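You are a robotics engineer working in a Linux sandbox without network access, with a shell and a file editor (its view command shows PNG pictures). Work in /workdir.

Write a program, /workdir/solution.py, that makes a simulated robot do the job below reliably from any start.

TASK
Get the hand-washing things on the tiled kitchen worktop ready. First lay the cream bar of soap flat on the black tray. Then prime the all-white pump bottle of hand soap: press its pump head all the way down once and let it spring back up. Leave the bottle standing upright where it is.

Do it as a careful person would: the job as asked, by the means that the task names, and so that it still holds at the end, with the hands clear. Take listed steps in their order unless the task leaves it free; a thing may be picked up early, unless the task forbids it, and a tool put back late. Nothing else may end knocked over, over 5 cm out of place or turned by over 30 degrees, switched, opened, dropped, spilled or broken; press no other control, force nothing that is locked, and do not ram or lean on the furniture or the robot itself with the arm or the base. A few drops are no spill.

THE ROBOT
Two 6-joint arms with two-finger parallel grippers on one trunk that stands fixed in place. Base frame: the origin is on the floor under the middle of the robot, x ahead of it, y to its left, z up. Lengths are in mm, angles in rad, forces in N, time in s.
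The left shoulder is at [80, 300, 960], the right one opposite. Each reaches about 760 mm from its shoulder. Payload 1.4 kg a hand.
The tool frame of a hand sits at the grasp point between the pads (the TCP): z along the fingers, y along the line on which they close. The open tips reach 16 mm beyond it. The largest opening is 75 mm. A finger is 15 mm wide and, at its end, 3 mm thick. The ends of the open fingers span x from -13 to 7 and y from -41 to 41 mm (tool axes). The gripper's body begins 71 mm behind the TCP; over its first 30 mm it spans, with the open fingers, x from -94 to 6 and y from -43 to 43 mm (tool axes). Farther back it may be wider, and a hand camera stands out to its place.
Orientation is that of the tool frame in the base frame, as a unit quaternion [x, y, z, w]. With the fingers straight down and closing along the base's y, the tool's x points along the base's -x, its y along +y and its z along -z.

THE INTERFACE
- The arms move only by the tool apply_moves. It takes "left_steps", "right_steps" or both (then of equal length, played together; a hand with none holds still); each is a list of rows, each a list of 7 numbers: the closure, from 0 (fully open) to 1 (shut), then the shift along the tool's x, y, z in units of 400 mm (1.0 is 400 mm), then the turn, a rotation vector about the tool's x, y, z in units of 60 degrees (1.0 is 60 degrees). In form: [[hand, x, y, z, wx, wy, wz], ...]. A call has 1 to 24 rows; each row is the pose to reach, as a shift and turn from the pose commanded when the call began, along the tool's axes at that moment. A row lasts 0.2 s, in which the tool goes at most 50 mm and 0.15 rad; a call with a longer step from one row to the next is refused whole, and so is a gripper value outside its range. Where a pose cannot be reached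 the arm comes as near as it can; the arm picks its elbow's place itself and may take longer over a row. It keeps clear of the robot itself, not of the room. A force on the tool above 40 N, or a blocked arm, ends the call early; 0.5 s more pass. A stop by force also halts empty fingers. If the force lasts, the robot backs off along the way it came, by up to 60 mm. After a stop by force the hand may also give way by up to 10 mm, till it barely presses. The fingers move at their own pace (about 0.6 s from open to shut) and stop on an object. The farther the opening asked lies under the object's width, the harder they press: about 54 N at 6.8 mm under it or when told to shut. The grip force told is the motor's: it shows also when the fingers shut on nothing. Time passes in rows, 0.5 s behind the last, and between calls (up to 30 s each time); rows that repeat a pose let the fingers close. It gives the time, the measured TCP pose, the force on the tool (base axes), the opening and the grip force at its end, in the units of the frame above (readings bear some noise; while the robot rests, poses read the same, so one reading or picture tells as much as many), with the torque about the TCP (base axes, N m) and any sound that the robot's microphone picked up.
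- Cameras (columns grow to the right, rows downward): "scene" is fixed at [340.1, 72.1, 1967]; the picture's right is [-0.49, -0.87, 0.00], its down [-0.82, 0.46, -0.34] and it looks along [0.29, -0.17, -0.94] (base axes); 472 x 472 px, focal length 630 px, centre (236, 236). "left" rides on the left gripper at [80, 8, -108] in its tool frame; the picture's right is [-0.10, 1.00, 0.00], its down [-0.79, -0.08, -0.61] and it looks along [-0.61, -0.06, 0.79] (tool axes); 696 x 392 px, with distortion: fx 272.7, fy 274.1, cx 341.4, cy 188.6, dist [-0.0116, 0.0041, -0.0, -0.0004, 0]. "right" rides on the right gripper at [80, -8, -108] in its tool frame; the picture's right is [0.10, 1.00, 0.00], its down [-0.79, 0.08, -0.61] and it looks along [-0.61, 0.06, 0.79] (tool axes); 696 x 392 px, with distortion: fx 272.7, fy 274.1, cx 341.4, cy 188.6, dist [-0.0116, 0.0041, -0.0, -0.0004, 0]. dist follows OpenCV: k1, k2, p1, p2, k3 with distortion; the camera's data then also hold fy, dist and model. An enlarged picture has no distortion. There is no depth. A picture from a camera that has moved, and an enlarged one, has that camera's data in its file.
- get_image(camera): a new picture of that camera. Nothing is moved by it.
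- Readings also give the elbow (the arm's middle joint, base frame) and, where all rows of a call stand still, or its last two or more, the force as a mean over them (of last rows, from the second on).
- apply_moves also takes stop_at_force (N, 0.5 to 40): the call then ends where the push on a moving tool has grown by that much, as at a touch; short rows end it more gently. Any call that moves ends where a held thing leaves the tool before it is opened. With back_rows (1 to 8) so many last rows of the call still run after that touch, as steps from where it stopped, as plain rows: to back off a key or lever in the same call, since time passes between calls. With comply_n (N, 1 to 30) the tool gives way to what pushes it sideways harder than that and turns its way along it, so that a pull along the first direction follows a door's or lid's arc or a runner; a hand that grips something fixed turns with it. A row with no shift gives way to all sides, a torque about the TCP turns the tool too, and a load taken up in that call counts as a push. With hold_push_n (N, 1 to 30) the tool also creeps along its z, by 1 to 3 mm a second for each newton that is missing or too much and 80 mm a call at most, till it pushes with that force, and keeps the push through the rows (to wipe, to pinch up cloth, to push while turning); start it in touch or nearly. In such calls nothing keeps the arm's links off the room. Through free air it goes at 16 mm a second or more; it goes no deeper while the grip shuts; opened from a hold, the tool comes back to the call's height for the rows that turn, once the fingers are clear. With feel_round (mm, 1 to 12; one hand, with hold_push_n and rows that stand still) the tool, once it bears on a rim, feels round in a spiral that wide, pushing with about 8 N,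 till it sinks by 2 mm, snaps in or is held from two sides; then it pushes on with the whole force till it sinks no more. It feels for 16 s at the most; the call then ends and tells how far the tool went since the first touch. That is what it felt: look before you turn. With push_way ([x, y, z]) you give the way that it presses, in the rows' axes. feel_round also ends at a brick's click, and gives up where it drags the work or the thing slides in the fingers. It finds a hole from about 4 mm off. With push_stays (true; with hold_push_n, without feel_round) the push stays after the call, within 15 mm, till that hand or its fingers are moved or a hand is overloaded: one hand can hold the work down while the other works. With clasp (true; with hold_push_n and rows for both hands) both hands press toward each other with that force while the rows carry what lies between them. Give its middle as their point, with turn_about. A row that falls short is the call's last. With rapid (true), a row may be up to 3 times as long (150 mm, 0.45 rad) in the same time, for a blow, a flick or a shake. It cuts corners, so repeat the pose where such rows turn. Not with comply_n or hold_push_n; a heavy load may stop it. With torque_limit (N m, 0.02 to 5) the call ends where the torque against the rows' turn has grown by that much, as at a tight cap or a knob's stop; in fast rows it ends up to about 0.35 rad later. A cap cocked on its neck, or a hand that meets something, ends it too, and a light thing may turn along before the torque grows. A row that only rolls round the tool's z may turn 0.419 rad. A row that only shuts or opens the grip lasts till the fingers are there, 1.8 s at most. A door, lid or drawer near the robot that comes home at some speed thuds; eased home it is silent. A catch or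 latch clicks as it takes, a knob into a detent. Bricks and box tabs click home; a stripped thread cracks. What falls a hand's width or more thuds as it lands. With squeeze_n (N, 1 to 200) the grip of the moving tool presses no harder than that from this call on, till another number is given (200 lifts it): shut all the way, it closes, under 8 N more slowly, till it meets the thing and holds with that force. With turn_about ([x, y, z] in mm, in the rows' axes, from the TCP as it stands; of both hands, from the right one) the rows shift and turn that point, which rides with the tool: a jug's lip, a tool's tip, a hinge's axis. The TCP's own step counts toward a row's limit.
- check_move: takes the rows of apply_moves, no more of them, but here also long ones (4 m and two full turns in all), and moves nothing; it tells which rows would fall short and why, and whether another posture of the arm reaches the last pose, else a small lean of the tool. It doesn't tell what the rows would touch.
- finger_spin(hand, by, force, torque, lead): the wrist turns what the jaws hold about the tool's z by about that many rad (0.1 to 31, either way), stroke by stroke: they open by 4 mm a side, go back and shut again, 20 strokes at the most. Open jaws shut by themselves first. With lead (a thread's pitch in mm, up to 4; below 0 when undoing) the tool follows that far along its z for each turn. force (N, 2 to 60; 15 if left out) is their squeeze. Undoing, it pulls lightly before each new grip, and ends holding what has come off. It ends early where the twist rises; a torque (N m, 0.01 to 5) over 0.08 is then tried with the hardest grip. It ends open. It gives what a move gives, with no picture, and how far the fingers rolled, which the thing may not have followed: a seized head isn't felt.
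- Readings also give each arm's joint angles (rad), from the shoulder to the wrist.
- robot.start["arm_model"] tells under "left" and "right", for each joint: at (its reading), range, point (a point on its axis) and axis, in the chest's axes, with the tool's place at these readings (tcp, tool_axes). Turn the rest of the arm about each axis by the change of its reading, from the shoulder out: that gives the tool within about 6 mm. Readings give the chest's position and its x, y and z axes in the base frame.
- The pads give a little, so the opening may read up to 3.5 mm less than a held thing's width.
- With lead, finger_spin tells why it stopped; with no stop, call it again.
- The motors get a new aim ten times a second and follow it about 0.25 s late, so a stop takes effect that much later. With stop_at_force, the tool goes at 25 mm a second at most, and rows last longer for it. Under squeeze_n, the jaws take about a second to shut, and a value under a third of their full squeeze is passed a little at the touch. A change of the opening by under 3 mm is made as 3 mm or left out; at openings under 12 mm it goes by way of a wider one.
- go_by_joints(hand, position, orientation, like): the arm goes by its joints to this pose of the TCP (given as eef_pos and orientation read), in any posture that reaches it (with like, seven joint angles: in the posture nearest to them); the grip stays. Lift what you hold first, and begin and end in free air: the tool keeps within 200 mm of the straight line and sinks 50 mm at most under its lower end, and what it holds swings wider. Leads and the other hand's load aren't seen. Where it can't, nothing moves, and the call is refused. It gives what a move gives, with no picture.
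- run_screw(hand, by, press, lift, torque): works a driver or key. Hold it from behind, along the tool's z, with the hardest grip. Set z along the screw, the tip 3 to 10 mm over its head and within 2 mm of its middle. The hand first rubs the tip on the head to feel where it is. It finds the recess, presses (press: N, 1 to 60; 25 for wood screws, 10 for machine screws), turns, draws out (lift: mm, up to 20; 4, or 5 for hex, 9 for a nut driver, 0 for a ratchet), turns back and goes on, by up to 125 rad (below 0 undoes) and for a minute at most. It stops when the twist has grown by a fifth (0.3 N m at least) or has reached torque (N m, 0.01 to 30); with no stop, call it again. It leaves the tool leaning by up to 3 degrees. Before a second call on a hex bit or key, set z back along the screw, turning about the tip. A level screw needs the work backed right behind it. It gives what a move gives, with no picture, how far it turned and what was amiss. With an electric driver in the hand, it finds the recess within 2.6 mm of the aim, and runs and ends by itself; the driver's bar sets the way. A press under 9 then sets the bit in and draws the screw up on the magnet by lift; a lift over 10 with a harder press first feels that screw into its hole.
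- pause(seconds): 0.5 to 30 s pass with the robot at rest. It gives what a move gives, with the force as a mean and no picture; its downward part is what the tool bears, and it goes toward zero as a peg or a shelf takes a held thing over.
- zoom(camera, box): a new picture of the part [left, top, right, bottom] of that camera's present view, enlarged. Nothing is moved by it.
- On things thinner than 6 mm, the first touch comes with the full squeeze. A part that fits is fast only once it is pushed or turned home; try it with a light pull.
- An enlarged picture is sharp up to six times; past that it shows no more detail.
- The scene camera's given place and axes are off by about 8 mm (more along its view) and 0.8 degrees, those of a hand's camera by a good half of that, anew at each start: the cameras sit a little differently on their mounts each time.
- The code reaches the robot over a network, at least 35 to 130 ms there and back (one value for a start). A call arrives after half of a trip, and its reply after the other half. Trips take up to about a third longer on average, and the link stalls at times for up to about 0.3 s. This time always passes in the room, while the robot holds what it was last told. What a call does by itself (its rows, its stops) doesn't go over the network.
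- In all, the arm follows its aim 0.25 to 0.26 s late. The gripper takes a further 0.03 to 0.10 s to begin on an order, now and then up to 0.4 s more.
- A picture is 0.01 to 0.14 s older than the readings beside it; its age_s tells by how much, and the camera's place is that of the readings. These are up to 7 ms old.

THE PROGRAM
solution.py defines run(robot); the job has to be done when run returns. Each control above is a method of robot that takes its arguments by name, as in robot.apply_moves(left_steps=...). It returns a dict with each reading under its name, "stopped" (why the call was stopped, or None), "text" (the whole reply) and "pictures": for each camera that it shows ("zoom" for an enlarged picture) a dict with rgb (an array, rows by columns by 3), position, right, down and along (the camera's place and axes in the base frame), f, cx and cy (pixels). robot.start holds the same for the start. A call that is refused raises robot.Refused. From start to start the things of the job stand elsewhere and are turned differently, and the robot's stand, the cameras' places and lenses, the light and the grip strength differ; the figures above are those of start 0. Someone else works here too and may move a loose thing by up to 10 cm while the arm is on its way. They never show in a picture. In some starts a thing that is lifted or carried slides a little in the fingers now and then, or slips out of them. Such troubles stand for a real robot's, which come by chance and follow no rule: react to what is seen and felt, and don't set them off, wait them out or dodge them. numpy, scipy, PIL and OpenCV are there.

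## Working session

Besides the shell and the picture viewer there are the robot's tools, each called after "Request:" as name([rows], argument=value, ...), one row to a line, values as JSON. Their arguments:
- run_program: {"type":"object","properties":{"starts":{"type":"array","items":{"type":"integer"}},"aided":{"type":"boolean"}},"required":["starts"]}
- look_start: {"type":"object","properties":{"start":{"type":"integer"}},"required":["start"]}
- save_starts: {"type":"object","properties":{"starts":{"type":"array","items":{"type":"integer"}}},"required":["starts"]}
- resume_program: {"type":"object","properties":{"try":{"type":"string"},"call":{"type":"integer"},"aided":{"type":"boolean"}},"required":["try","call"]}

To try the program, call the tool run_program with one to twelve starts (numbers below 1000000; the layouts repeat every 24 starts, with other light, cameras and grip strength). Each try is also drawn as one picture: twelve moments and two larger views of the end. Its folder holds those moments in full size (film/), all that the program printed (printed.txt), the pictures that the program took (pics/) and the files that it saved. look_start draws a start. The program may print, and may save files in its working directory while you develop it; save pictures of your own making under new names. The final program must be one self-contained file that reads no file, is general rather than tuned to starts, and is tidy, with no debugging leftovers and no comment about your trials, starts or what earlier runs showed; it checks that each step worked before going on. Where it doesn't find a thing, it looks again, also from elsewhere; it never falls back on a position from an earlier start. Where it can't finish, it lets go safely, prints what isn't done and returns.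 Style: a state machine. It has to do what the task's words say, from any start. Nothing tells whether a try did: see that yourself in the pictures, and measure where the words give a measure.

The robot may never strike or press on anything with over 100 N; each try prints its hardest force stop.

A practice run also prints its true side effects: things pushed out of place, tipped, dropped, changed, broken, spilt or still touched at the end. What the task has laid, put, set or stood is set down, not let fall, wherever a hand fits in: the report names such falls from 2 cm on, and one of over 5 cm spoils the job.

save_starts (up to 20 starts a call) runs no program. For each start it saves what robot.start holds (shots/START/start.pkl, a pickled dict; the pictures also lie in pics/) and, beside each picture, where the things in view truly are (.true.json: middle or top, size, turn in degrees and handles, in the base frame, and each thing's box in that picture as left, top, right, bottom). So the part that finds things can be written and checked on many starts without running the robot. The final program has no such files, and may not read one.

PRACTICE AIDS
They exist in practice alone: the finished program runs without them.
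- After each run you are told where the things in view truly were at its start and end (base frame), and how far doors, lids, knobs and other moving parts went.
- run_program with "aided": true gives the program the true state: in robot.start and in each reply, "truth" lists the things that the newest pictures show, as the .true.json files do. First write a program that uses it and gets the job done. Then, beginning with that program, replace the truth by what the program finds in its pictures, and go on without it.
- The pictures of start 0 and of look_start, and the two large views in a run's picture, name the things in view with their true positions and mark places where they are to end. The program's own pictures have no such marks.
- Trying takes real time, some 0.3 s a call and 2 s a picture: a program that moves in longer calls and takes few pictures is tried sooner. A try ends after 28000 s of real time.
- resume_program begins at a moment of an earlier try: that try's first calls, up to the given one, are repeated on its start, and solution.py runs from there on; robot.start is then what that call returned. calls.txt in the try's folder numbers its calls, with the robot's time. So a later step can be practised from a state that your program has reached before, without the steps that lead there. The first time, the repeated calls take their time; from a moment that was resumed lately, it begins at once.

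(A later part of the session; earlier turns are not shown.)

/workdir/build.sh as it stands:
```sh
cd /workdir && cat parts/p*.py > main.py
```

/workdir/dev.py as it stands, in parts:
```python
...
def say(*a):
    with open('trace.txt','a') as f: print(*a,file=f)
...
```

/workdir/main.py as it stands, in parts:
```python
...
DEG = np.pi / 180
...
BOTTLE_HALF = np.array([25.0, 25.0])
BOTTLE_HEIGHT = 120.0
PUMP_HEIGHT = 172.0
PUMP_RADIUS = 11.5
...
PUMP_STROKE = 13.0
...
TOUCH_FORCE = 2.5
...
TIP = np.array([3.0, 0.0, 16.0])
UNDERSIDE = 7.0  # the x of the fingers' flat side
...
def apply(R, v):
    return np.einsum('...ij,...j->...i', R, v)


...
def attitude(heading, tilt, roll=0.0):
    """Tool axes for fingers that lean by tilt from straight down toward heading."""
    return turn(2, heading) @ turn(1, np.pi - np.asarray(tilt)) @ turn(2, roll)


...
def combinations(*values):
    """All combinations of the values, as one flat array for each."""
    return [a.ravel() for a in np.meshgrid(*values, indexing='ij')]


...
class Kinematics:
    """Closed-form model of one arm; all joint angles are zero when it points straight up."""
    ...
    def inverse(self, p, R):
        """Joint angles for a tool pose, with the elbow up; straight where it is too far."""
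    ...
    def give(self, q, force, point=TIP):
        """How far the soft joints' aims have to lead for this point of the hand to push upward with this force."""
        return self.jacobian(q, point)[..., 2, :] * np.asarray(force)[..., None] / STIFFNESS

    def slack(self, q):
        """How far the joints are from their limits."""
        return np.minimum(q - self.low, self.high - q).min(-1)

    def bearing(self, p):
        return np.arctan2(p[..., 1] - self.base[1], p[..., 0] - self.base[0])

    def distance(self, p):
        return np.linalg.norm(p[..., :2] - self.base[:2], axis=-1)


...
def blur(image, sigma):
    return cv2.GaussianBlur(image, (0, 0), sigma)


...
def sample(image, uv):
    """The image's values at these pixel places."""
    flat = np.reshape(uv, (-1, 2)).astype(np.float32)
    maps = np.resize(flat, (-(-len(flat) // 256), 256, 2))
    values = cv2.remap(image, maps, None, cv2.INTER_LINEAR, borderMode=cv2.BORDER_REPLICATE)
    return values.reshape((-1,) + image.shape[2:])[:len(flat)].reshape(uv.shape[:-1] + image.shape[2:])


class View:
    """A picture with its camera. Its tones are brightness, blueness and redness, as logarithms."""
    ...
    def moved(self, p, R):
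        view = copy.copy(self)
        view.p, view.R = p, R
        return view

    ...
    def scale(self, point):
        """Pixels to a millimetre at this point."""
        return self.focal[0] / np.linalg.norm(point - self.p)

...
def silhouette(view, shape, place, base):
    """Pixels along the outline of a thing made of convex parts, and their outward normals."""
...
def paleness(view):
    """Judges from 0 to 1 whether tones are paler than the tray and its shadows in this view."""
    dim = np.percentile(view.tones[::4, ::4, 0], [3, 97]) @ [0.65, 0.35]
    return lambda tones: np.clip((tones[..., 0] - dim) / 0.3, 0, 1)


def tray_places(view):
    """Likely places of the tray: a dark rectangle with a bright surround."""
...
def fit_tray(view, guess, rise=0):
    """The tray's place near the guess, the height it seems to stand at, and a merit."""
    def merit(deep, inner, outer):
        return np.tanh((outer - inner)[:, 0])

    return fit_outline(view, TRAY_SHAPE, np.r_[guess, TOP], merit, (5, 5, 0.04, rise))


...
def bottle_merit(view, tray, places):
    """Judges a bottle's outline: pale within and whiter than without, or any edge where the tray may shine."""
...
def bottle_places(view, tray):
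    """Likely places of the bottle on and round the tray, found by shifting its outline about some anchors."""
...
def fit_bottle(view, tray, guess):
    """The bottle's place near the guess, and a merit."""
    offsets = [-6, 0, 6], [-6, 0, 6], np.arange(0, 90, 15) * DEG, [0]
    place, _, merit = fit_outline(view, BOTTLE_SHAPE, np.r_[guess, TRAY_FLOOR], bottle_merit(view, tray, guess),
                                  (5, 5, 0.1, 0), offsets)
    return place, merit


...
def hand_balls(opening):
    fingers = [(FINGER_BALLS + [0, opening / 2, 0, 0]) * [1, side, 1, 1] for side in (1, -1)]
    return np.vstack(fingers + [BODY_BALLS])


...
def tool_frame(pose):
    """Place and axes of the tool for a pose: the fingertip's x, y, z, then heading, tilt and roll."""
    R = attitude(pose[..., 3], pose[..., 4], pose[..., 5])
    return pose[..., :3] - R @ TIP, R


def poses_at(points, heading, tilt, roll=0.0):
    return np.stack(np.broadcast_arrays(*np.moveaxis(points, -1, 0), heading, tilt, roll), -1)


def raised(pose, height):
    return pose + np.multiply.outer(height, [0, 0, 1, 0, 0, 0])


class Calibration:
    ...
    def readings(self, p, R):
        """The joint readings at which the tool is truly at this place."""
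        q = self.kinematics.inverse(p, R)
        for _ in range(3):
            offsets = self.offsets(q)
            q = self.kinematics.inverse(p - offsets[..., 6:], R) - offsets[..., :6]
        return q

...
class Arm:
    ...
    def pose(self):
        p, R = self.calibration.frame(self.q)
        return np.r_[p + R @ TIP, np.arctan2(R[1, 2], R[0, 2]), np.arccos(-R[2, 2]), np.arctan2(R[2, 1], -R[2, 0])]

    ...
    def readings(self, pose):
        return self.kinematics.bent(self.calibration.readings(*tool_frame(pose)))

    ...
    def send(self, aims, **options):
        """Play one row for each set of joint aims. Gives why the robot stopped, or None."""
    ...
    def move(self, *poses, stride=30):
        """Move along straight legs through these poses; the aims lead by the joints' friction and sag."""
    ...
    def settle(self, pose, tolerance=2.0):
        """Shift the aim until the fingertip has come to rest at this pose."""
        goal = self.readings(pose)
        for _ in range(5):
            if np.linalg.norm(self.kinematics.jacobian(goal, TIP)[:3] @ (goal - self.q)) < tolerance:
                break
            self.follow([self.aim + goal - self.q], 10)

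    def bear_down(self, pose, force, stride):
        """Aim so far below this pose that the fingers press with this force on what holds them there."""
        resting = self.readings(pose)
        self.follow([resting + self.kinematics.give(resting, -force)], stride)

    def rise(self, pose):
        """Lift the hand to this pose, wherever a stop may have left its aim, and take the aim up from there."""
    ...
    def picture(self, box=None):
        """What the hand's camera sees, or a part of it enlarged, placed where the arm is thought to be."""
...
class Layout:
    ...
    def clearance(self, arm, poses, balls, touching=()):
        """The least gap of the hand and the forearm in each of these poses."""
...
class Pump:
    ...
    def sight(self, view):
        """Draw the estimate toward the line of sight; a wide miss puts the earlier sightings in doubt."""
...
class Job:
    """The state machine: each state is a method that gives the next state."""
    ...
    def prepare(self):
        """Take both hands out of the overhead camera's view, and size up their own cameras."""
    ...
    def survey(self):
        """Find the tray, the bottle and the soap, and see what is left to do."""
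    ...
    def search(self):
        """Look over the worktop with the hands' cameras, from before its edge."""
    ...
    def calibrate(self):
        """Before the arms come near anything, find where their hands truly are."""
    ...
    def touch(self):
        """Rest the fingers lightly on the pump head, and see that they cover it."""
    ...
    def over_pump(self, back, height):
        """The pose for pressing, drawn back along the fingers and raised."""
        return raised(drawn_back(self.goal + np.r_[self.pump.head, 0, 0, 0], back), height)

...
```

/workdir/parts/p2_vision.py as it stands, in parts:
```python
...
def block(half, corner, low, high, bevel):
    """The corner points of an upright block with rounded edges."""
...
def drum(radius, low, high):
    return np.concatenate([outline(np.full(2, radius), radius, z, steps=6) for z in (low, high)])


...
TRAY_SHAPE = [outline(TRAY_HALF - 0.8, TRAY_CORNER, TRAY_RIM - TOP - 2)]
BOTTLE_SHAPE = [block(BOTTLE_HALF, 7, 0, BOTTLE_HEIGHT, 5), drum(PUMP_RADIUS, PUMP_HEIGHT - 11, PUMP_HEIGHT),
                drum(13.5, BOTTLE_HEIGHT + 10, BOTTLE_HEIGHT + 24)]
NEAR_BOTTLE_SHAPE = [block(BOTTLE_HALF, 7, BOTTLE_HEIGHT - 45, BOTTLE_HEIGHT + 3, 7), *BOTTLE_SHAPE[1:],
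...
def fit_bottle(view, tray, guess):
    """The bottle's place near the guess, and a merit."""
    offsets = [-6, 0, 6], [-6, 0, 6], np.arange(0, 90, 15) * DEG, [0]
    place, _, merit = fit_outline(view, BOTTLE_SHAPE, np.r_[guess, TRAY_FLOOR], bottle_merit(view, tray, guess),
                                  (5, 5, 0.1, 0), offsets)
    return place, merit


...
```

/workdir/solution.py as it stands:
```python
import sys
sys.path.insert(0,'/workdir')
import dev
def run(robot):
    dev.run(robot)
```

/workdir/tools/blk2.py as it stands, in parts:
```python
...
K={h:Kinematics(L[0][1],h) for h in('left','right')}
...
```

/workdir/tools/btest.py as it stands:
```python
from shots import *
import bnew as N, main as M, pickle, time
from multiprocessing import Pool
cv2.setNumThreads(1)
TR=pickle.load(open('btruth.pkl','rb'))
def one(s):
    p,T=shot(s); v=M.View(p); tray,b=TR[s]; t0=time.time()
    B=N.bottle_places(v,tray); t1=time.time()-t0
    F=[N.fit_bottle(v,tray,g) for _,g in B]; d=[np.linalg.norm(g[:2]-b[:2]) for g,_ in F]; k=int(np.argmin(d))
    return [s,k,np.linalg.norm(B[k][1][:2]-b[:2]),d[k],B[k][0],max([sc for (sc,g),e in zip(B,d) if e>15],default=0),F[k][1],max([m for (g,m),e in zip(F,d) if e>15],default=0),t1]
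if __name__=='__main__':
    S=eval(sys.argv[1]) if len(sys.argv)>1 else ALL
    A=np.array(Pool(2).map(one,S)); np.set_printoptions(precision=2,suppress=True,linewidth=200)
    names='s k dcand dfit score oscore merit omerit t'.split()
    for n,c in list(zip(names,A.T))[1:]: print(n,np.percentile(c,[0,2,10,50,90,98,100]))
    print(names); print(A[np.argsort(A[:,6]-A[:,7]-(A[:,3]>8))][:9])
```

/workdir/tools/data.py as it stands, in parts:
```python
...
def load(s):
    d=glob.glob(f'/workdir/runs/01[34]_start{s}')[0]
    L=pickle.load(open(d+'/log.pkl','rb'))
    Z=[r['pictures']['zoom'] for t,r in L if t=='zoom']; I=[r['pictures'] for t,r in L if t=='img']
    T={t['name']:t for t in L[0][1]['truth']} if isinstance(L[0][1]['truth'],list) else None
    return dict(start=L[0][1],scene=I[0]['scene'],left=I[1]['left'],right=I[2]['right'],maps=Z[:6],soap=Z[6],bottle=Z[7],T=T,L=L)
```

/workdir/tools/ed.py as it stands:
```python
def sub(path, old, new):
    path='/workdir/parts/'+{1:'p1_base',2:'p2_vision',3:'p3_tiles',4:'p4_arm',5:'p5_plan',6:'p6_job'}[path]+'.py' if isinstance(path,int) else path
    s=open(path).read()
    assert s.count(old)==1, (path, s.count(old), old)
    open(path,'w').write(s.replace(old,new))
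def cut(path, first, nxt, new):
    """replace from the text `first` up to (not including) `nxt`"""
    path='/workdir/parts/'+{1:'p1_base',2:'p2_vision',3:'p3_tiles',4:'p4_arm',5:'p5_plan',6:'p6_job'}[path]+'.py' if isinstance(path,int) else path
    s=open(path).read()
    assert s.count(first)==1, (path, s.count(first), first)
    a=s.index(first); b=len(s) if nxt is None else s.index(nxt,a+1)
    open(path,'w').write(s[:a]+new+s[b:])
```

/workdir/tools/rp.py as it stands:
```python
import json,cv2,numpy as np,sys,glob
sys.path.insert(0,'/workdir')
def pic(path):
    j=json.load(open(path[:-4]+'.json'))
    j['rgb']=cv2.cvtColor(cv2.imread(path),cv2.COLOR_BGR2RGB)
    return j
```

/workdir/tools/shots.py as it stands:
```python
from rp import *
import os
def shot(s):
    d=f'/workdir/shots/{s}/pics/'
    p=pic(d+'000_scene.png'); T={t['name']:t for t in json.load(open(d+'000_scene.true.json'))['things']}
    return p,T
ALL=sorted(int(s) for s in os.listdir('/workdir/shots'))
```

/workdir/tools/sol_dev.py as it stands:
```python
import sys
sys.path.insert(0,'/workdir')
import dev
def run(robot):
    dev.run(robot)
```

```bash
cd /workdir; python3 - <<'E'
import sys; sys.path.insert(0,'tools')
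from ed import *
sub(2,"BOTTLE_SHAPE = [block(BOTTLE_HALF, 7, 0, BOTTLE_HEIGHT, 5), drum(PUMP_RADIUS, PUMP_HEIGHT - 11, PUMP_HEIGHT),\n                drum(13.5,","BOTTLE_SHAPE = [block(BOTTLE_HALF, 10, 0, BOTTLE_HEIGHT, 4.4), drum(PUMP_RADIUS, PUMP_HEIGHT - 11, PUMP_HEIGHT),\n                drum(13.5,")
E
sh build.sh; cd tools; OMP_NUM_THREADS=1 python3 ztest.py 055 045 043 | head -3; cd ..; ls runs/011_start0; cat runs/011_start0/solution.py | cut -c1-200; cut -c1-330 runs/011_start0/printed.txt | tail -22
```

```text
start [  11   14   15   16   17   18   19   21   22    8    9   12   13   14   20   23    6    8    9 1026 1036 1064 1134 1156  123]
bottle [1.   1.   0.97 0.96 0.94 0.97 0.99 0.97 0.97 0.95 0.97 0.98 0.97 1.   1.   0.98 0.96 0.95 0.97 0.98 0.8  0.8  0.98 0.54 0.87]
falsebottle [0.43 0.37 0.32 0.41 0.45 0.4  0.39 0.5  0.39 0.48 0.47 0.46 0.37 0.37 0.31 0.39 0.35 0.47 0.47 0.4  0.46 0.46 0.38 0.56 0.52]
calls.txt
film
film.png
log.pkl
pics
printed.txt
solution.py
trace.txt
import sys
sys.path.insert(0,'/workdir')
from xp import *
def run(robot):
    x=X(robot); h='right'
    pump=np.array([727.8,-136.7,1057])+[20,-15,-24]
    x.shift(h,[0,0,100],cl=1)
    az=azim(h,pump); R=pose(az,82); u=np.array([np.cos(np.radians(az)),np.sin(np.radians(az)),0])
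    x.go(h,pump-u*150+[0,0,50],R)
    x.move(h,pump-u*4+[0,0,45],R)
    def seat():
        x.move(h,pump-u*4+[0,0,45],R,step=10,hold=2)
        x.move(h,pump-u*4+[0,0,25],R,step=10,hold=2)
        x.move(h,pump-u*4+[0,0,3],R,step=5,hold=2)
    def rep(r):
        say(extra(r)); x.img(h); say('   pump',truth(x.last,'hand soap pump')['now'],truth(x.last,'hand soap bottle')['tilt'])
    F=list(np.linspace(0,18,13)[1:])+[18]*6
    seat(); way=(x.pose(h)[1].T@[0,0,-1]).tolist()
    rep(x.up('T1',robot.apply_moves(right_steps=pressrows(x,h,F,drop=np.minimum(13,np.array(F))),hold_push_n=18,push_way=way,push_stays=True),h))
    rep(x.up('pause',robot.pause(seconds=1),h))
    seat()
    rep(x.up('T2',robot.apply_moves(right_steps=[[1,0,0,0,0,0,0]]*15,hold_push_n=18,push_way=way,push_stays=True),h))
    rep(x.up('pause',robot.pause(seconds=2),h))
    F=list(np.linspace(0,30,19)[1:])
    seat(); rows=pressrows(x,h,F,drop=np.minimum(13,np.array(F)))
    back=[[1,*(np.array(rows[-1][1:4])-np.array(way)*k*10/400).tolist(),*rows[-1][4:]] for k in(1,2,3)]
    rep(x.up('T3',robot.apply_moves(right_steps=rows+back,stop_at_force=25,back_rows=3),h))
    seat(); x.shift(h,[0,0,50]); x.shift(h,-u*120); x.zoomat([729,-190,885],100)
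    x.save()
```

```bash
cd /workdir; python3 - <<'E'
import pickle,glob,re
for r in ('010','011','012'):
  for d in glob.glob(f'runs/{r}_start*'):
    print('==',d); 
    try: print(''.join(l[:260]+('\n' if len(l)>260 else '') for l in open(d+'/trace.txt') if re.search(r'T\d|pump|stop|block',l))[:1900])
    except Exception as e: print(e)
E
grep -l "pump" runs/0[01]*/trace.txt | xargs grep -hoE "pump [0-9.]+" | sort -k2 -n | uniq | tail -8 | tr '\n' ';'
```

```text
== runs/010_start0
T1 stopped in row 18 (right hand): the arm was blocked (hand on something outside); the commanded pose is now the measured one 12.3 [748.8, -151.1, 1041.8] tilt 86.5 F [-10.5, -2.7, 0.7] [-2.63, -1.02, 18.04] op 0.0 []
['stopped in row 18 (right hand): the arm was blocked (hand on something outside); the commanded pose is now the measured one']
   pump 1.0 {'name': 'hand soap bottle', 'centre': [732.0, -154.0, 957.0], 'size': [50.0, 50.0, 144.0], 'yaw': -4.0, 'tilt': 0, 'foot_top_z': [885.0, 1029.0]}
T2 stopped in row 8 (right hand): the force on the tool changed by as much as was asked; the commanded pose now lies on the row's line, as far along as the tool got 22.4 [742.8, -152.7, 1037.4] tilt 82.8 F [-0.5, 0.6, 1.4]  op 0.0 []
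["stopped in row 8 (right hand): the force on the tool changed by as much as was asked; the commanded pose now lies on the row's line, as far along as the tool got"]
   pump 0.6 {'name': 'hand soap bottle', 'centre': [732.0, -154.0, 957.0], 'size': [50.0, 50.0, 144.0], 'yaw': -4.0, 'tilt': 0, 'foot_top_z': [885.0, 1029.0]}
T4 stopped in row 20 (right hand): the arm was blocked (hand on something outside); the commanded pose is now the measured one 30.7 [746.6, -152.1, 1043.3] tilt 85.4 F [-3.7, -1.6, 0.7]  op 0.0 []
['stopped in row 20 (right hand): the arm was blocked (hand on something outside); the commanded pose is now the measured one']
   pump -0.0 {'name': 'hand soap bottle', 'centre': [732.0, -154.0, 957.0], 'size': [50.0, 50.0, 144.0], 'yaw': -4.0, 'tilt': 0, 'foot_top_z': [885.0, 1029.0]}
   pump 9.2 {'name': 'hand soap bottle', 'centre': [732.0, -154.0, 957.0], 'size': [50.0, 50.0, 144.0], 'yaw': -4.0, 'tilt': 0, 'foot_top_z': [885.0, 1029.0]}
   pump 9.4 {'name': 'hand soap bottle', 'centre': [733.0, -153.0, 957.0], 'size': [50.0, 50.0, 144.0], 'yaw': -4.0, 'tilt': 0, 'foot_top_z': [885.0, 1029.0]}

== runs/011_start0
T1 stopped in row 14 (right hand): the arm was blocked (hand on something outside); the commanded pose is now the measured one 12.5 [746.7, -152.1, 1031.1] tilt 92.1 F [-17.9, -3.0, 0.4] [-5.19, -1.28, 20.49] op 0.0 []
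['stopped in row 14 (right hand): the arm was blocked (hand on something outside); the commanded pose is now the measured one']
   pump 1.7 4
   pump 1.6 5
T2 stopped in row 15 (right hand): the arm was blocked (hand on something outside); the commanded pose is now the measured one 23.0 [752.4, -151.5, 1040.6] tilt 93.7 F [1.3, -0.3, -0.3] [0.78, 0.12, 4.39] op 0.0 []
['stopped in row 15 (right hand): the arm was blocked (hand on something outside); the commanded pose is now the measured one']
   pump -0.0 0
   pump -0.0 0
T3 stopped in row 15 (right hand): the arm was blocked (hand on something outside); the commanded pose is now the measured one 44.8 [740.7, -149.5, 1033.0] tilt 85.2 F [-12.0, -3.4, 1.1]  op 0.0 []
['stopped in row 15 (right hand): the arm was blocked (hand on something outside); the commanded pose is now the measured one']
   pump 0.0 4

== runs/012_start0
A stopped in row 11 (right hand): the arm was blocked (hand on something outside); the commanded pose is now the measured one 11.3 [752.3, -149.7, 1032.3] tilt 85.9 F [-4.6, -1.6, 2.4]  op 0.0 []
['stopped in row 11 (right hand): the arm was blocked (hand on something outside); the commanded pose is now the measured one']
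   pump 2.1 {'name': 'hand soap bottle', 'centre': [739.0, -153.0, 959.0], 'size': [50.0, 50.0, 144.0], 'yaw': -4.0, 'tilt': 5, 'foot_top_z': [885.0, 1033.0]}
move stopped in row 11 (right hand): the arm was blocked; the commanded pose is now the measured one 17.7 [713.6, -158.1, 1050.9] tilt 62.6 F [8.1, 1.8, 1.0]  op 0.0 ['right hand out of reach, approached as far as the arm canrow 10 (row 10: the arm is stretche
move stopped in row 6 (right hand): the arm was blocked; the commanded pose is now the measured one 20.0 [731.4, -153.9, 1081.0] tilt 70.8 F [5.4, 1.5, 1.7] [0.3, 0.12, 1.13] op 0.0 []
A stopped in row 24 (right hand): the arm was blocked (hand on something outside); the commanded pose is now the measured one 25.9 [653.1, -171.2, 881.1] tilt 35.3 F [0.6, -0.3, 0.1]  op 0.0 []
['stopped in row 24 (right hand): the arm was blocked (hand on something outside); the commanded pose is now the measured one']
   pump -0.0 {'name': 'hand soap bottle', 'centre': [730.0, -154.0, 957.0], 'size': [50.0, 50.0, 144.0], 'yaw': -4.0, 'tilt': 0, 'foot_top_z': [885.0, 1029.0]}

pump 1.1;pump 1.5;pump 1.6;pump 1.7;pump 2.1;pump 2.2;pump 9.2;pump 9.4;
```

```bash
cd /workdir/tools; grep -n -B3 "pump 9.2" ../runs/010_start0/trace.txt | cut -c1-200; sed -n '19,40p' ../runs/010_start0/solution.py | cut -c1-170; cat blk2.py | head -30 | cut -c1-200; python3 - <<'E'
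from shots import *
import main as M, pickle
np.set_printoptions(precision=2,suppress=True,linewidth=200)
st=pickle.load(open('/workdir/shots/0/start.pkl','rb')); K={h:M.Kinematics(st,h) for h in ('left','right')}
k=K['right']; print(k.base,np.degrees(k.low),np.degrees(k.high))
for s in range(24):
    T=shot(s)[1]; head=np.array(T['hand soap pump']['handles'][0]); best=[]
    swing,tilt,beyond=M.combinations(np.arange(-110,111,2),np.arange(84,101,2),np.arange(0,41,4))
    contact=np.c_[np.full(len(tilt),7.),0*tilt,16-beyond]
    heading=k.bearing(head)+swing*M.DEG
    poses=M.poses_at(head+M.apply(M.attitude(heading,tilt*M.DEG),M.TIP-contact),heading,tilt*M.DEG)
    q=k.inverse(*M.tool_frame(poses)); ok=k.slack(q)>0.04
    g=k.give(q,1.0,contact); w=np.where(ok,np.abs(g).max(1),9); i=w.argmin()
    print(s,'d=%d'%k.distance(head),'F@0.15=%.1f'%(0.15/w[i]),'swing',swing[i],'tilt',tilt[i],'q5=%d'%np.degrees(q[i,4]),end=' | ' if s%2==0 else '\n')
E
```

```text
20-move None 33.2 [744.7, -152.0, 1047.3] tilt 82.8 F [6.2, 1.2, 1.0] [8.36, 1.41, 0.99] op 0.0 []
21-go None 34.1 [740.3, -152.8, 1023.8] tilt 80.1 F [0.5, 0.2, 12.6]  op 0.0 []
22-[]
23:   pump 9.2 {'name': 'hand soap bottle', 'centre': [732.0, -154.0, 957.0], 'size': [50.0, 50.0, 144.0], 'yaw': -4.0, 'tilt': 0, 'foot_top_z': [885.0, 1029.0]}
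    F=list(np.linspace(0,18,21)[1:])
    seat(); rep(x.up('T4',robot.apply_moves(right_steps=pressrows(x,h,F,drop=np.minimum(13,np.array(F)))),h))
    seat(); row=pressrows(x,h,[14],drop=[13])[0]; p0,R0=x.pose(h)
    try: rep(x.go(h,p0+R0@np.array(row[1:4])*400,R0@Rot.from_rotvec(np.array(row[4:])*np.pi/3).as_matrix()))
    except robot.Refused as e: say(e)
    rep(x.up('pause',robot.pause(seconds=1),h))
    x.save()
import sys,pickle,glob
sys.path.insert(0,'/workdir')
import numpy as np, main
from main import *
np.set_printoptions(precision=3,suppress=True,linewidth=200)
L=pickle.load(open(glob.glob(f'/workdir/runs/{sys.argv[1]}/log.pkl')[0],'rb'))
K={h:Kinematics(L[0][1],h) for h in('left','right')}
print(K['left'].low,K['left'].high,K['left'].base)
for e in L:
    if e[0]=='call' and 'clock' in e[3]: last=e
    if e[0]=='send' and len(e[4])>=int(sys.argv[2]):
        _,h,q0,a0,aims,q,st=e
        k=K[h]; lead=k.forward(aims[-1])[0]-k.forward(q)[0]
        if np.linalg.norm(lead)<30 or st: continue
        r=last[3]; tau=k.jacobian(q).T@np.r_[r[h+'_force'],1000*np.array(r[h+'_torque'])]/1000
        print('q',q[1:4],'aim',aims[-1][1:4],'K*err',((aims[-1]-q)*STIFFNESS/1000)[1:4],'tau',-tau[1:4],r[h+'_force'])
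[  60.  -300.   959.8] [-148.    -88.     33.24  -88.    -88.   -118.  ] [173. 118. 175.  88.  88. 118.]
0 d=687 F@0.15=10.0 swing -50 tilt 100 q5=62 | 1 d=666 F@0.15=12.1 swing 56 tilt 100 q5=-69
2 d=588 F@0.15=19.9 swing -72 tilt 92 q5=85 | 3 d=588 F@0.15=19.9 swing 72 tilt 92 q5=-85
4 d=604 F@0.15=19.8 swing -72 tilt 92 q5=85 | 5 d=664 F@0.15=12.1 swing 56 tilt 100 q5=-69
6 d=535 F@0.15=19.7 swing 70 tilt 88 q5=-85 | 7 d=655 F@0.15=13.1 swing 58 tilt 100 q5=-71
8 d=595 F@0.15=19.6 swing 72 tilt 92 q5=-85 | 9 d=593 F@0.15=19.6 swing 72 tilt 92 q5=-85
10 d=597 F@0.15=19.5 swing -72 tilt 92 q5=85 | 11 d=631 F@0.15=16.9 swing -66 tilt 94 q5=81
12 d=628 F@0.15=17.0 swing -66 tilt 94 q5=81 | 13 d=604 F@0.15=19.8 swing 72 tilt 92 q5=-85
14 d=714 F@0.15=8.3 swing 42 tilt 100 q5=-53 | 15 d=689 F@0.15=10.0 swing 50 tilt 100 q5=-62
16 d=690 F@0.15=10.0 swing 50 tilt 100 q5=-62 | 17 d=712 F@0.15=8.3 swing -42 tilt 100 q5=53
18 d=544 F@0.15=19.8 swing -70 tilt 88 q5=85 | 19 d=601 F@0.15=19.9 swing 72 tilt 92 q5=-85
20 d=752 F@0.15=6.4 swing -24 tilt 98 q5=31 | 21 d=531 F@0.15=19.8 swing 70 tilt 88 q5=-85
22 d=754 F@0.15=6.4 swing 24 tilt 100 q5=-30 | 23 d=679 F@0.15=10.6 swing -52 tilt 100 q5=64
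```

```bash
cd /workdir; cat > exp_hold.py <<'E'
import sys
sys.path.insert(0,'/workdir')
import dev,main
from main import *
def exp(robot):
    J=Job(robot); J.prepare(); J.survey(); J.calibrate(); J.survey(); J.aim()
    arm,head=J.arm,J.pump.head; k=arm.kinematics
    side=np.sign(J.goal[3]-k.bearing(head)) or 1
    swing,tilt,beyond=combinations(side*np.arange(50,90,1),np.arange(88,95,2),[26,30])
    contact=np.c_[np.full(len(tilt),UNDERSIDE),0*tilt,TIP[2]-beyond]
    heading=k.bearing(head)+swing*DEG
    poses=poses_at(head+apply(attitude(heading,tilt*DEG),TIP-contact),heading,tilt*DEG)
    q=arm.readings(poses); ok=(k.slack(q)>0.04)&(J.layout.clearance(arm,raised(poses,-13),hand_balls(8),['pump'])>0)
    w=np.where(ok,np.abs(k.give(q,1.0,contact)).max(1),9); i=w.argmin()
    dev.say('plan',swing[i],tilt[i],beyond[i],0.15/w[i],np.degrees(q[i]))
    J.goal=poses[i]-np.r_[head,0,0,0]
    arm.move(J.over_pump(0,18),stride=10); arm.settle(J.over_pump(0,18),3); J.pump.sight(arm.picture())
    J.touch(); touch,contact=arm.pose(),J.pump.contact
    for F in (5,8,11,13,15,17,19,21,23):
        sunk=arm.readings(raised(touch,-min(F-TOUCH_FORCE,PUMP_STROKE-1)))
        aim=sunk+k.give(sunk,-F,contact)
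        stopped=arm.send(np.linspace(arm.aim,aim,4)[[1,2,3,3,3]])
        r=robot.last; T=robot.truth
        dev.say('HOLD F',F,'pump',T['hand soap pump']['now'],'tilt',T['hand soap bottle']['tilt'],'dz %.1f'%(arm.pose()-touch)[2],'force',r[arm.hand+'_force'],'err',np.round(arm.aim-arm.q,3).tolist(),(stopped or '')[:40])
        if stopped: break
    if not stopped: arm.bear_down(touch,TOUCH_FORCE,8)
    arm.rise(raised(touch,25))
def run(robot):
    dev.run(robot,exp)
E
cp exp_hold.py solution.py
```

```text
(no output)
```

Request:
run_program(starts=[6,18,21,2], aided=true)

```text
start 6: the program ran to its end; ended at 102 s after 85 calls; force stops 0; side effects: none; picture: runs/056_start6/film.png
truly, at the start (base frame, mm): bar of soap middle [663.0, 4.0, 892.0], turned -63.0 degrees; tea tray top [630.0, -183.0, 886.0], turned 175.0 degrees; hand soap pump middle [589.0, -179.0, 1051.0], slid to -0.0 (shut 0.0, open 13.0); left burner knob middle [507.0, -430.0, 780.0], turned to 0.0 degrees (shut 0.0, open 150.0); hand soap bottle middle [580.0, -178.0, 958.0], turned 85.0 degrees; rear burner knob middle [507.0, -430.0, 700.0], turned to -0.0 degrees (shut 0.0, open 150.0); lacquer tray middle [630.0, -183.0, 890.0], turned 175.0 degrees; chopstick drawer middle [702.0, -61.0, 767.0], slid to 0.0 (shut 0.0, open 400.0); right sink cupboard door middle [523.0, 448.0, 505.0], turned to 0.0 degrees (shut 0.0, open 100.0); fish grill drawer middle [602.0, -655.0, 704.0], slid to 0.0 (shut 0.0, open 320.0)
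truly, at the end (base frame, mm): bar of soap middle [663.0, 4.0, 892.0], turned -63.0 degrees; tea tray top [630.0, -183.0, 886.0], turned 175.0 degrees; hand soap pump middle [589.0, -180.0, 1051.0], slid to -0.0 (shut 0.0, open 13.0); hand soap bottle middle [581.0, -179.0, 958.0], turned 85.0 degrees; lacquer tray middle [630.0, -183.0, 890.0], turned 175.0 degrees; chopstick drawer middle [702.0, -61.0, 767.0], slid to 0.0 (shut 0.0, open 400.0); left burner knob middle [507.0, -430.0, 780.0], turned to 0.0 degrees (shut 0.0, open 150.0)
truly, parts that move: hand soap pump slides from 0 (shut) to 13 (open) mm: -0 at the start, -0 to 13 on the way, -0 at the end; left burner knob turns from 0 (shut) to 150 (open) degrees: 0 at the start, 0 to 0 on the way, 0 at the end; rear burner knob turns from 0 (shut) to 150 (open) degrees: -0 at the start, -0 to -0 on the way, -0 at the end; chopstick drawer slides from 0 (shut) to 400 (open) mm: 0 at the start, 0 to 0 on the way, 0 at the end; right sink cupboard door turns from 0 (shut) to 100 (open) degrees: 0 at the start, 0 to 0 on the way, 0 at the end; fish grill drawer slides from 0 (shut) to 320 (open) mm: 0 at the start, 0 to 0 on the way, 0 at the end

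start 18: the program ran to its end; ended at 89 s after 77 calls; force stops 0; side effects: none; picture: runs/056_start18/film.png
truly, at the start (base frame, mm): bar of soap middle [627.0, -74.0, 892.0], turned -48.0 degrees; hand soap pump middle [612.0, -279.0, 1051.0], slid to -0.0 (shut 0.0, open 13.0); left burner knob middle [507.0, -430.0, 780.0], turned to 0.0 degrees (shut 0.0, open 150.0); hand soap bottle middle [603.0, -280.0, 958.0], turned 93.0 degrees; rear burner knob middle [507.0, -430.0, 700.0], turned to -0.0 degrees (shut 0.0, open 150.0); lacquer tray middle [653.0, -277.0, 890.0], turned -177.0 degrees; chopstick drawer middle [702.0, -61.0, 767.0], slid to 0.0 (shut 0.0, open 400.0); right sink cupboard door middle [523.0, 448.0, 505.0], turned to 0.0 degrees (shut 0.0, open 100.0); fish grill drawer middle [602.0, -655.0, 704.0], slid to 0.0 (shut 0.0, open 320.0)
truly, at the end (base frame, mm): bar of soap middle [683.0, -80.0, 892.0], turned -45.0 degrees; hand soap pump middle [612.0, -280.0, 1051.0], slid to -0.0 (shut 0.0, open 13.0); hand soap bottle middle [603.0, -280.0, 958.0], turned 94.0 degrees; lacquer tray middle [653.0, -277.0, 890.0], turned -177.0 degrees; left burner knob middle [507.0, -430.0, 780.0], turned to 0.0 degrees (shut 0.0, open 150.0); chopstick drawer middle [702.0, -61.0, 767.0], slid to 0.0 (shut 0.0, open 400.0)
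truly, parts that move: hand soap pump slides from 0 (shut) to 13 (open) mm: -0 at the start, -0 to 11.6 on the way, -0 at the end; left burner knob turns from 0 (shut) to 150 (open) degrees: 0 at the start, 0 to 0 on the way, 0 at the end; rear burner knob turns from 0 (shut) to 150 (open) degrees: -0 at the start, -0 to -0 on the way, -0 at the end; chopstick drawer slides from 0 (shut) to 400 (open) mm: 0 at the start, 0 to 0 on the way, 0 at the end; right sink cupboard door turns from 0 (shut) to 100 (open) degrees: 0 at the start, 0 to 0 on the way, 0 at the end; fish grill drawer slides from 0 (shut) to 320 (open) mm: 0 at the start, 0 to 0 on the way, 0 at the end

start 21: the program ran to its end; ended at 91 s after 82 calls; force stops 0; side effects: none; picture: runs/056_start21/film.png
truly, at the start (base frame, mm): bar of soap middle [626.0, 120.0, 892.0], turned -63.0 degrees; tea tray top [633.0, -220.0, 886.0], turned -155.0 degrees; hand soap pump middle [596.0, -238.0, 1051.0], slid to -0.0 (shut 0.0, open 13.0); left burner knob middle [507.0, -430.0, 780.0], turned to -0.0 degrees (shut 0.0, open 150.0); hand soap bottle middle [588.0, -241.0, 958.0], turned 115.0 degrees; lacquer tray middle [633.0, -220.0, 890.0], turned -155.0 degrees; rear burner knob middle [507.0, -430.0, 700.0], turned to 0.0 degrees (shut 0.0, open 150.0); chopstick drawer middle [702.0, -61.0, 767.0], slid to 0.0 (shut 0.0, open 400.0); right sink cupboard door middle [523.0, 448.0, 505.0], turned to 0.0 degrees (shut 0.0, open 100.0); fish grill drawer middle [602.0, -655.0, 704.0], slid to 0.0 (shut 0.0, open 320.0)
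truly, at the end (base frame, mm): bar of soap middle [626.0, 120.0, 892.0], turned -63.0 degrees; tea tray top [633.0, -220.0, 886.0], turned -155.0 degrees; hand soap pump middle [596.0, -238.0, 1051.0], slid to -0.0 (shut 0.0, open 13.0); hand soap bottle middle [588.0, -242.0, 958.0], turned 116.0 degrees; lacquer tray middle [633.0, -220.0, 890.0], turned -155.0 degrees; chopstick drawer middle [702.0, -61.0, 767.0], slid to 0.0 (shut 0.0, open 400.0)
truly, parts that move: hand soap pump slides from 0 (shut) to 13 (open) mm: -0 at the start, -0 to 10.1 on the way, -0 at the end; left burner knob turns from 0 (shut) to 150 (open) degrees: -0 at the start, -0 to -0 on the way, -0 at the end; rear burner knob turns from 0 (shut) to 150 (open) degrees: 0 at the start, 0 to 0 on the way, 0 at the end; chopstick drawer slides from 0 (shut) to 400 (open) mm: 0 at the start, 0 to 0 on the way, 0 at the end; right sink cupboard door turns from 0 (shut) to 100 (open) degrees: 0 at the start, 0 to 0 on the way, 0 at the end; fish grill drawer slides from 0 (shut) to 320 (open) mm: 0 at the start, 0 to 0 on the way, 0 at the end

start 2: the program ran to its end; ended at 97 s after 76 calls; force stops 0; side effects: none; picture: runs/056_start2/film.png
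truly, at the start (base frame, mm): bar of soap middle [627.0, 86.0, 892.0], turned -134.0 degrees; tea tray top [636.0, -260.0, 886.0], turned -77.0 degrees; hand soap pump middle [646.0, -301.0, 1051.0], slid to -0.0 (shut 0.0, open 13.0); left burner knob middle [507.0, -430.0, 780.0], turned to -0.0 degrees (shut 0.0, open 150.0); lacquer tray middle [636.0, -260.0, 890.0], turned -77.0 degrees; rear burner knob middle [507.0, -430.0, 700.0], turned to 0.0 degrees (shut 0.0, open 150.0); hand soap bottle middle [647.0, -309.0, 957.0], turned -167.0 degrees; chopstick drawer middle [702.0, -61.0, 767.0], slid to 0.0 (shut 0.0, open 400.0); right sink cupboard door middle [523.0, 448.0, 505.0], turned to 0.0 degrees (shut 0.0, open 100.0); fish grill drawer middle [602.0, -655.0, 704.0], slid to 0.0 (shut 0.0, open 320.0)
truly, at the end (base frame, mm): bar of soap middle [627.0, 86.0, 892.0], turned -134.0 degrees; tea tray top [636.0, -260.0, 886.0], turned -77.0 degrees; hand soap pump middle [647.0, -302.0, 1051.0], slid to -0.0 (shut 0.0, open 13.0); hand soap bottle middle [649.0, -309.0, 957.0], turned -166.0 degrees; lacquer tray middle [636.0, -260.0, 890.0], turned -77.0 degrees
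truly, parts that move: hand soap pump slides from 0 (shut) to 13 (open) mm: -0 at the start, -0 to 9 on the way, -0 at the end; left burner knob turns from 0 (shut) to 150 (open) degrees: -0 at the start, -0 to -0 on the way, -0 at the end; rear burner knob turns from 0 (shut) to 150 (open) degrees: 0 at the start, 0 to 0 on the way, 0 at the end; chopstick drawer slides from 0 (shut) to 400 (open) mm: 0 at the start, 0 to 0 on the way, 0 at the end; right sink cupboard door turns from 0 (shut) to 100 (open) degrees: 0 at the start, 0 to 0 on the way, 0 at the end; fish grill drawer slides from 0 (shut) to 320 (open) mm: 0 at the start, 0 to 0 on the way, 0 at the end
```

```bash
cd /workdir; for s in 6 18 21 2; do echo == $s; grep -E "^plan|HOLD|TROUB|Trace" runs/056_start$s/trace.txt | cut -c1-175; done
```

```text
== 6
plan -66.0 92 26 19.011785359306785 [ 31.1  38.6  86.1 -58.1  85.4 -23.9]
HOLD F 5 pump 2.7 tilt 0 dz -1.9 force [0.5, -0.3, 5.3] err [-0.002, 0.029, 0.02, 0.057, 0.021, 0.016] 
HOLD F 8 pump 5.1 tilt 0 dz -5.9 force [0.1, -0.4, 8.4] err [0.0, 0.054, 0.032, 0.026, 0.037, -0.029] 
HOLD F 11 pump 8.8 tilt 0 dz -10.6 force [-0.4, 1.0, 10.7] err [0.0, 0.082, 0.039, -0.009, 0.061, -0.086] 
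HOLD F 13 pump 8.6 tilt 0 dz -10.7 force [-0.3, -0.7, 11.3] err [0.0, 0.101, 0.034, 0.029, 0.086, -0.075] 
HOLD F 15 pump 10.7 tilt 0 dz -13.0 force [-0.8, 0.0, 11.8] err [0.001, 0.117, 0.039, 0.017, 0.106, -0.094] 
HOLD F 17 pump 12.2 tilt 0 dz -16.2 force [-0.7, 0.1, 14.7] err [0.001, 0.134, 0.042, -0.012, 0.122, -0.139] 
HOLD F 19 pump 12.2 tilt 0 dz -16.5 force [0.4, 2.3, 15.2] err [0.001, 0.146, 0.041, 0.027, 0.142, -0.121] 
HOLD F 21 pump 13.0 tilt 0 dz -18.5 force [-3.2, 0.7, 15.4] err [0.003, 0.163, 0.045, 0.007, 0.163, -0.147] 
HOLD F 23 pump 13.0 tilt 0 dz -19.0 force [-1.3, 2.7, 17.4] err [0.001, 0.166, 0.042, 0.094, 0.181, -0.096] 
== 18
plan -69.0 92 26 18.72599306401927 [ 19.3  42.2  82.2 -65.   85.6 -26.1]
HOLD F 5 pump 4.6 tilt 0 dz -4.6 force [0.2, 1.5, 5.1] err [0.002, 0.04, 0.011, -0.011, 0.035, -0.048] 
HOLD F 8 pump 4.5 tilt 0 dz -4.6 force [0.1, -0.1, 5.0] err [0.002, 0.063, 0.028, 0.002, 0.057, -0.049] 
HOLD F 11 pump 6.1 tilt 0 dz -5.8 force [4.8, 4.1, 7.2] err [0.003, 0.09, 0.038, 0.001, 0.082, -0.073] 
HOLD F 13 pump 7.6 tilt 0 dz -9.2 force [2.5, 1.9, 9.2] err [0.003, 0.118, 0.029, -0.034, 0.107, -0.12] 
HOLD F 15 pump 7.6 tilt 0 dz -9.2 force [1.7, 1.9, 9.4] err [0.003, 0.132, 0.039, -0.023, 0.121, -0.121] 
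HOLD F 17 pump 8.9 tilt 0 dz -11.5 force [1.6, 3.3, 10.6] err [0.005, 0.161, 0.046, -0.125, 0.134, -0.22] 
HOLD F 19 pump 8.9 tilt 0 dz -11.5 force [1.6, 2.8, 10.7] err [0.005, 0.173, 0.054, -0.109, 0.149, -0.221] 
HOLD F 21 pump 10.0 tilt 0 dz -13.3 force [0.3, 2.6, 12.4] err [0.005, 0.188, 0.054, -0.108, 0.17, -0.235] 
HOLD F 23 pump 11.6 tilt 0 dz -15.2 force [1.5, 3.3, 13.2] err [0.007, 0.201, 0.058, -0.099, 0.185, -0.248] 
== 21
plan -64.0 94 30 18.38794128465888 [ 24.5  37.6  90.2 -69.7  83.7 -27. ]
HOLD F 5 pump 1.9 tilt 0 dz -2.5 force [1.9, 0.3, 6.0] err [0.0, 0.033, 0.018, 0.032, 0.033, -0.01] 
HOLD F 8 pump 4.1 tilt 0 dz -7.1 force [-2.3, -2.7, 8.3] err [-0.003, 0.052, 0.027, 0.043, 0.054, -0.028] 
HOLD F 11 pump 6.5 tilt 0 dz -10.3 force [3.1, 2.2, 10.4] err [0.0, 0.083, 0.033, 0.006, 0.08, -0.088] 
HOLD F 13 pump 7.8 tilt 0 dz -13.6 force [2.6, 2.6, 12.2] err [0.004, 0.121, 0.03, -0.096, 0.106, -0.194] 
HOLD F 15 pump 7.8 tilt 0 dz -13.4 force [2.0, 1.3, 11.1] err [0.004, 0.135, 0.04, -0.083, 0.122, -0.195] 
HOLD F 17 pump 9.5 tilt 0 dz -16.6 force [3.0, 2.8, 13.7] err [0.004, 0.151, 0.038, -0.092, 0.149, -0.226] 
HOLD F 19 pump 9.5 tilt 0 dz -16.6 force [1.7, 2.9, 13.1] err [0.004, 0.163, 0.046, -0.076, 0.164, -0.227] 
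HOLD F 21 pump 10.1 tilt 0 dz -19.6 force [2.2, 2.0, 14.2] err [0.007, 0.194, 0.063, -0.216, 0.184, -0.35] 
HOLD F 23 pump 10.1 tilt 0 dz -19.6 force [3.4, 2.1, 14.9] err [0.007, 0.206, 0.071, -0.2, 0.2, -0.351] 
== 2
plan -67.0 94 26 19.41146362893379 [ 15.   62.1  47.9 -48.9  84.6 -29.4]
HOLD F 5 pump 1.6 tilt 0 dz -4.0 force [-4.8, -3.5, 3.4] err [-0.0, 0.035, 0.019, 0.034, 0.034, 0.001] 
HOLD F 8 pump 5.1 tilt 1 dz -8.3 force [2.4, 2.5, 8.3] err [-0.0, 0.075, -0.0, 0.026, 0.068, -0.045] 
HOLD F 11 pump 5.0 tilt 1 dz -8.3 force [2.5, 2.7, 8.6] err [-0.0, 0.098, 0.02, 0.038, 0.09, -0.045] 
HOLD F 13 pump 6.4 tilt 1 dz -9.6 force [1.6, 2.4, 10.0] err [0.003, 0.145, -0.011, -0.012, 0.108, -0.121] 
HOLD F 15 pump 6.0 tilt 0 dz -10.7 force [-3.4, -0.7, 11.1] err [0.003, 0.159, -0.001, 0.006, 0.123, -0.106] 
HOLD F 17 pump 8.5 tilt 0 dz -12.0 force [3.1, 2.5, 13.2] err [0.003, 0.182, -0.008, 0.004, 0.141, -0.133] 
HOLD F 19 pump 8.3 tilt 0 dz -12.2 force [2.8, 3.6, 12.3] err [0.003, 0.205, -0.011, 0.003, 0.157, -0.152] 
HOLD F 21 pump 8.8 tilt 0 dz -14.4 force [-1.0, 1.7, 13.5] err [0.005, 0.227, -0.016, -0.006, 0.17, -0.178] 
HOLD F 23 pump 9.0 tilt 0 dz -13.6 force [-2.5, 0.4, 15.1] err [0.005, 0.238, -0.016, 0.061, 0.192, -0.141] 
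```

```bash
cd /workdir/tools; cat > z2.py <<'E'
from rp import *
import main as M, pickle
np.set_printoptions(precision=2,suppress=True,linewidth=200)
d='/workdir/runs/055_start1156'
L=pickle.load(open(d+'/log.pkl','rb')); C=[e for e in L if e[0]=='call']; T={t['name']:t for t in L[0][1]['truth']}
W=M.View([e for e in C if e[1]=='get_image' and e[2]['camera']=='scene'][0][3]['pictures']['scene'])
Z=[M.View(e[3]['pictures']['zoom']) for e in C if e[1]=='zoom']; v=Z[0]
tray=M.fit_tray(W,M.tray_places(W)[0][1])[0]; tray,h,m=M.fit_tray(v,tray,rise=15); print('height',h,m)
v=v.moved(v.p+v.R[:,2]*(h-880)/-v.R[2,2],v.R); tray=M.fit_tray(v,tray)[0]
b=np.r_[np.array(T['hand soap pump']['handles'][0][:2])+tray[:2]-T['lacquer tray']['centre'][:2],0]
print([(round(float(s),2),g-b) for s,g in M.bottle_places(v,tray)])
sc=v.scale(np.r_[b[:2],885]); mer=M.bottle_merit(v,tray,b)
for g in (3.5,1.2):
    gap=max(g*sc,1.3); t=M.blur(v.tones,gap/1.5); R=[]
    for dx,dy,yaw in zip(*M.combinations(np.arange(-8,9),np.arange(-8,9),np.arange(20,45,3))):
        uv,n=M.silhouette(v,M.BOTTLE_SHAPE,b+[dx,dy,yaw*M.DEG],885); S=M.sample(t,uv+np.multiply.outer([-gap-3.5*sc,-gap,gap],n))
        R.append((mer(*S).mean(),dx,dy,yaw,M.paleness(v)(np.minimum(S[0],S[1]+0.3)).mean()))
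    print(g,np.array(sorted(R)[::-1][:3]))
print(np.percentile(v.tones[::4,::4,0],[3,97]),M.fit_bottle(v,tray,b)[0]-b,M.fit_bottle(v,tray,b)[1])
E
python3 z2.py
```

```text
height 895.1151365073048 0.5937578678131104
[(0.68, array([ -5.7 , -68.86,   0.79])), (0.66, array([-5.7 ,  7.14,  0.39])), (0.61, array([-25.7 , 139.14,   0.79]))]
3.5 [[ 0.79 -5.    3.   26.    1.  ]
 [ 0.79 -4.    3.   29.    1.  ]
 [ 0.79 -5.    2.   29.    1.  ]]
1.2 [[ 0.59 -3.    5.   29.    0.98]
 [ 0.57 -3.    6.   29.    1.  ]
 [ 0.57 -3.    6.   26.    1.  ]]
[3.48 5.59] [-2.76  5.01  0.5 ] 0.6056521736403085
```

```bash
cd /workdir/tools; python3 - <<'E'
from ed import *
sub(2,"                                  (5, 5, 0.1, 0), offsets)\n    return place, merit","                                  (5, 5, 0.1, 0), offsets, (3.5, 2.2))\n    return place, merit")
E
sh ../build.sh; OMP_NUM_THREADS=1 python3 ztest.py 055 045 | head -3; sed -i 's/^import bnew as N, main as M/import main as N, main as M/' btest.py; OMP_NUM_THREADS=1 python3 btest.py | sed -n '1p;3p;6,7p;9,13p'; cp sol_dev.py ../solution.py
```

```text
start [  12   13   14   20   23    6    8    9 1026 1036 1064 1134 1156  123]
bottle [0.99 0.99 1.   1.   1.   0.99 0.96 0.98 0.99 0.84 0.83 0.99 0.73 0.88]
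falsebottle [0.51 0.43 0.48 0.42 0.48 0.47 0.55 0.54 0.48 0.55 0.51 0.5  0.67 0.59]
k [0. 0. 0. 0. 0. 2. 2.]
dfit [0.05 0.1  0.23 0.67 2.03 3.22 9.65]
merit [0.6  0.87 0.97 0.99 1.   1.   1.  ]
omerit [0.   0.35 0.4  0.47 0.55 0.6  0.72]
['s', 'k', 'dcand', 'dfit', 'score', 'oscore', 'merit', 'omerit', 't']
[[1030.      0.     12.49    9.65    0.98    0.51    1.      0.48    0.3 ]
 [1156.      2.      2.14    1.33    0.57    0.72    0.6     0.68    0.27]
 [1064.      0.      0.59    0.84    0.8     0.56    0.82    0.57    0.36]
 [1113.      0.      0.46    1.29    0.98    0.53    0.99    0.72    0.28]
```

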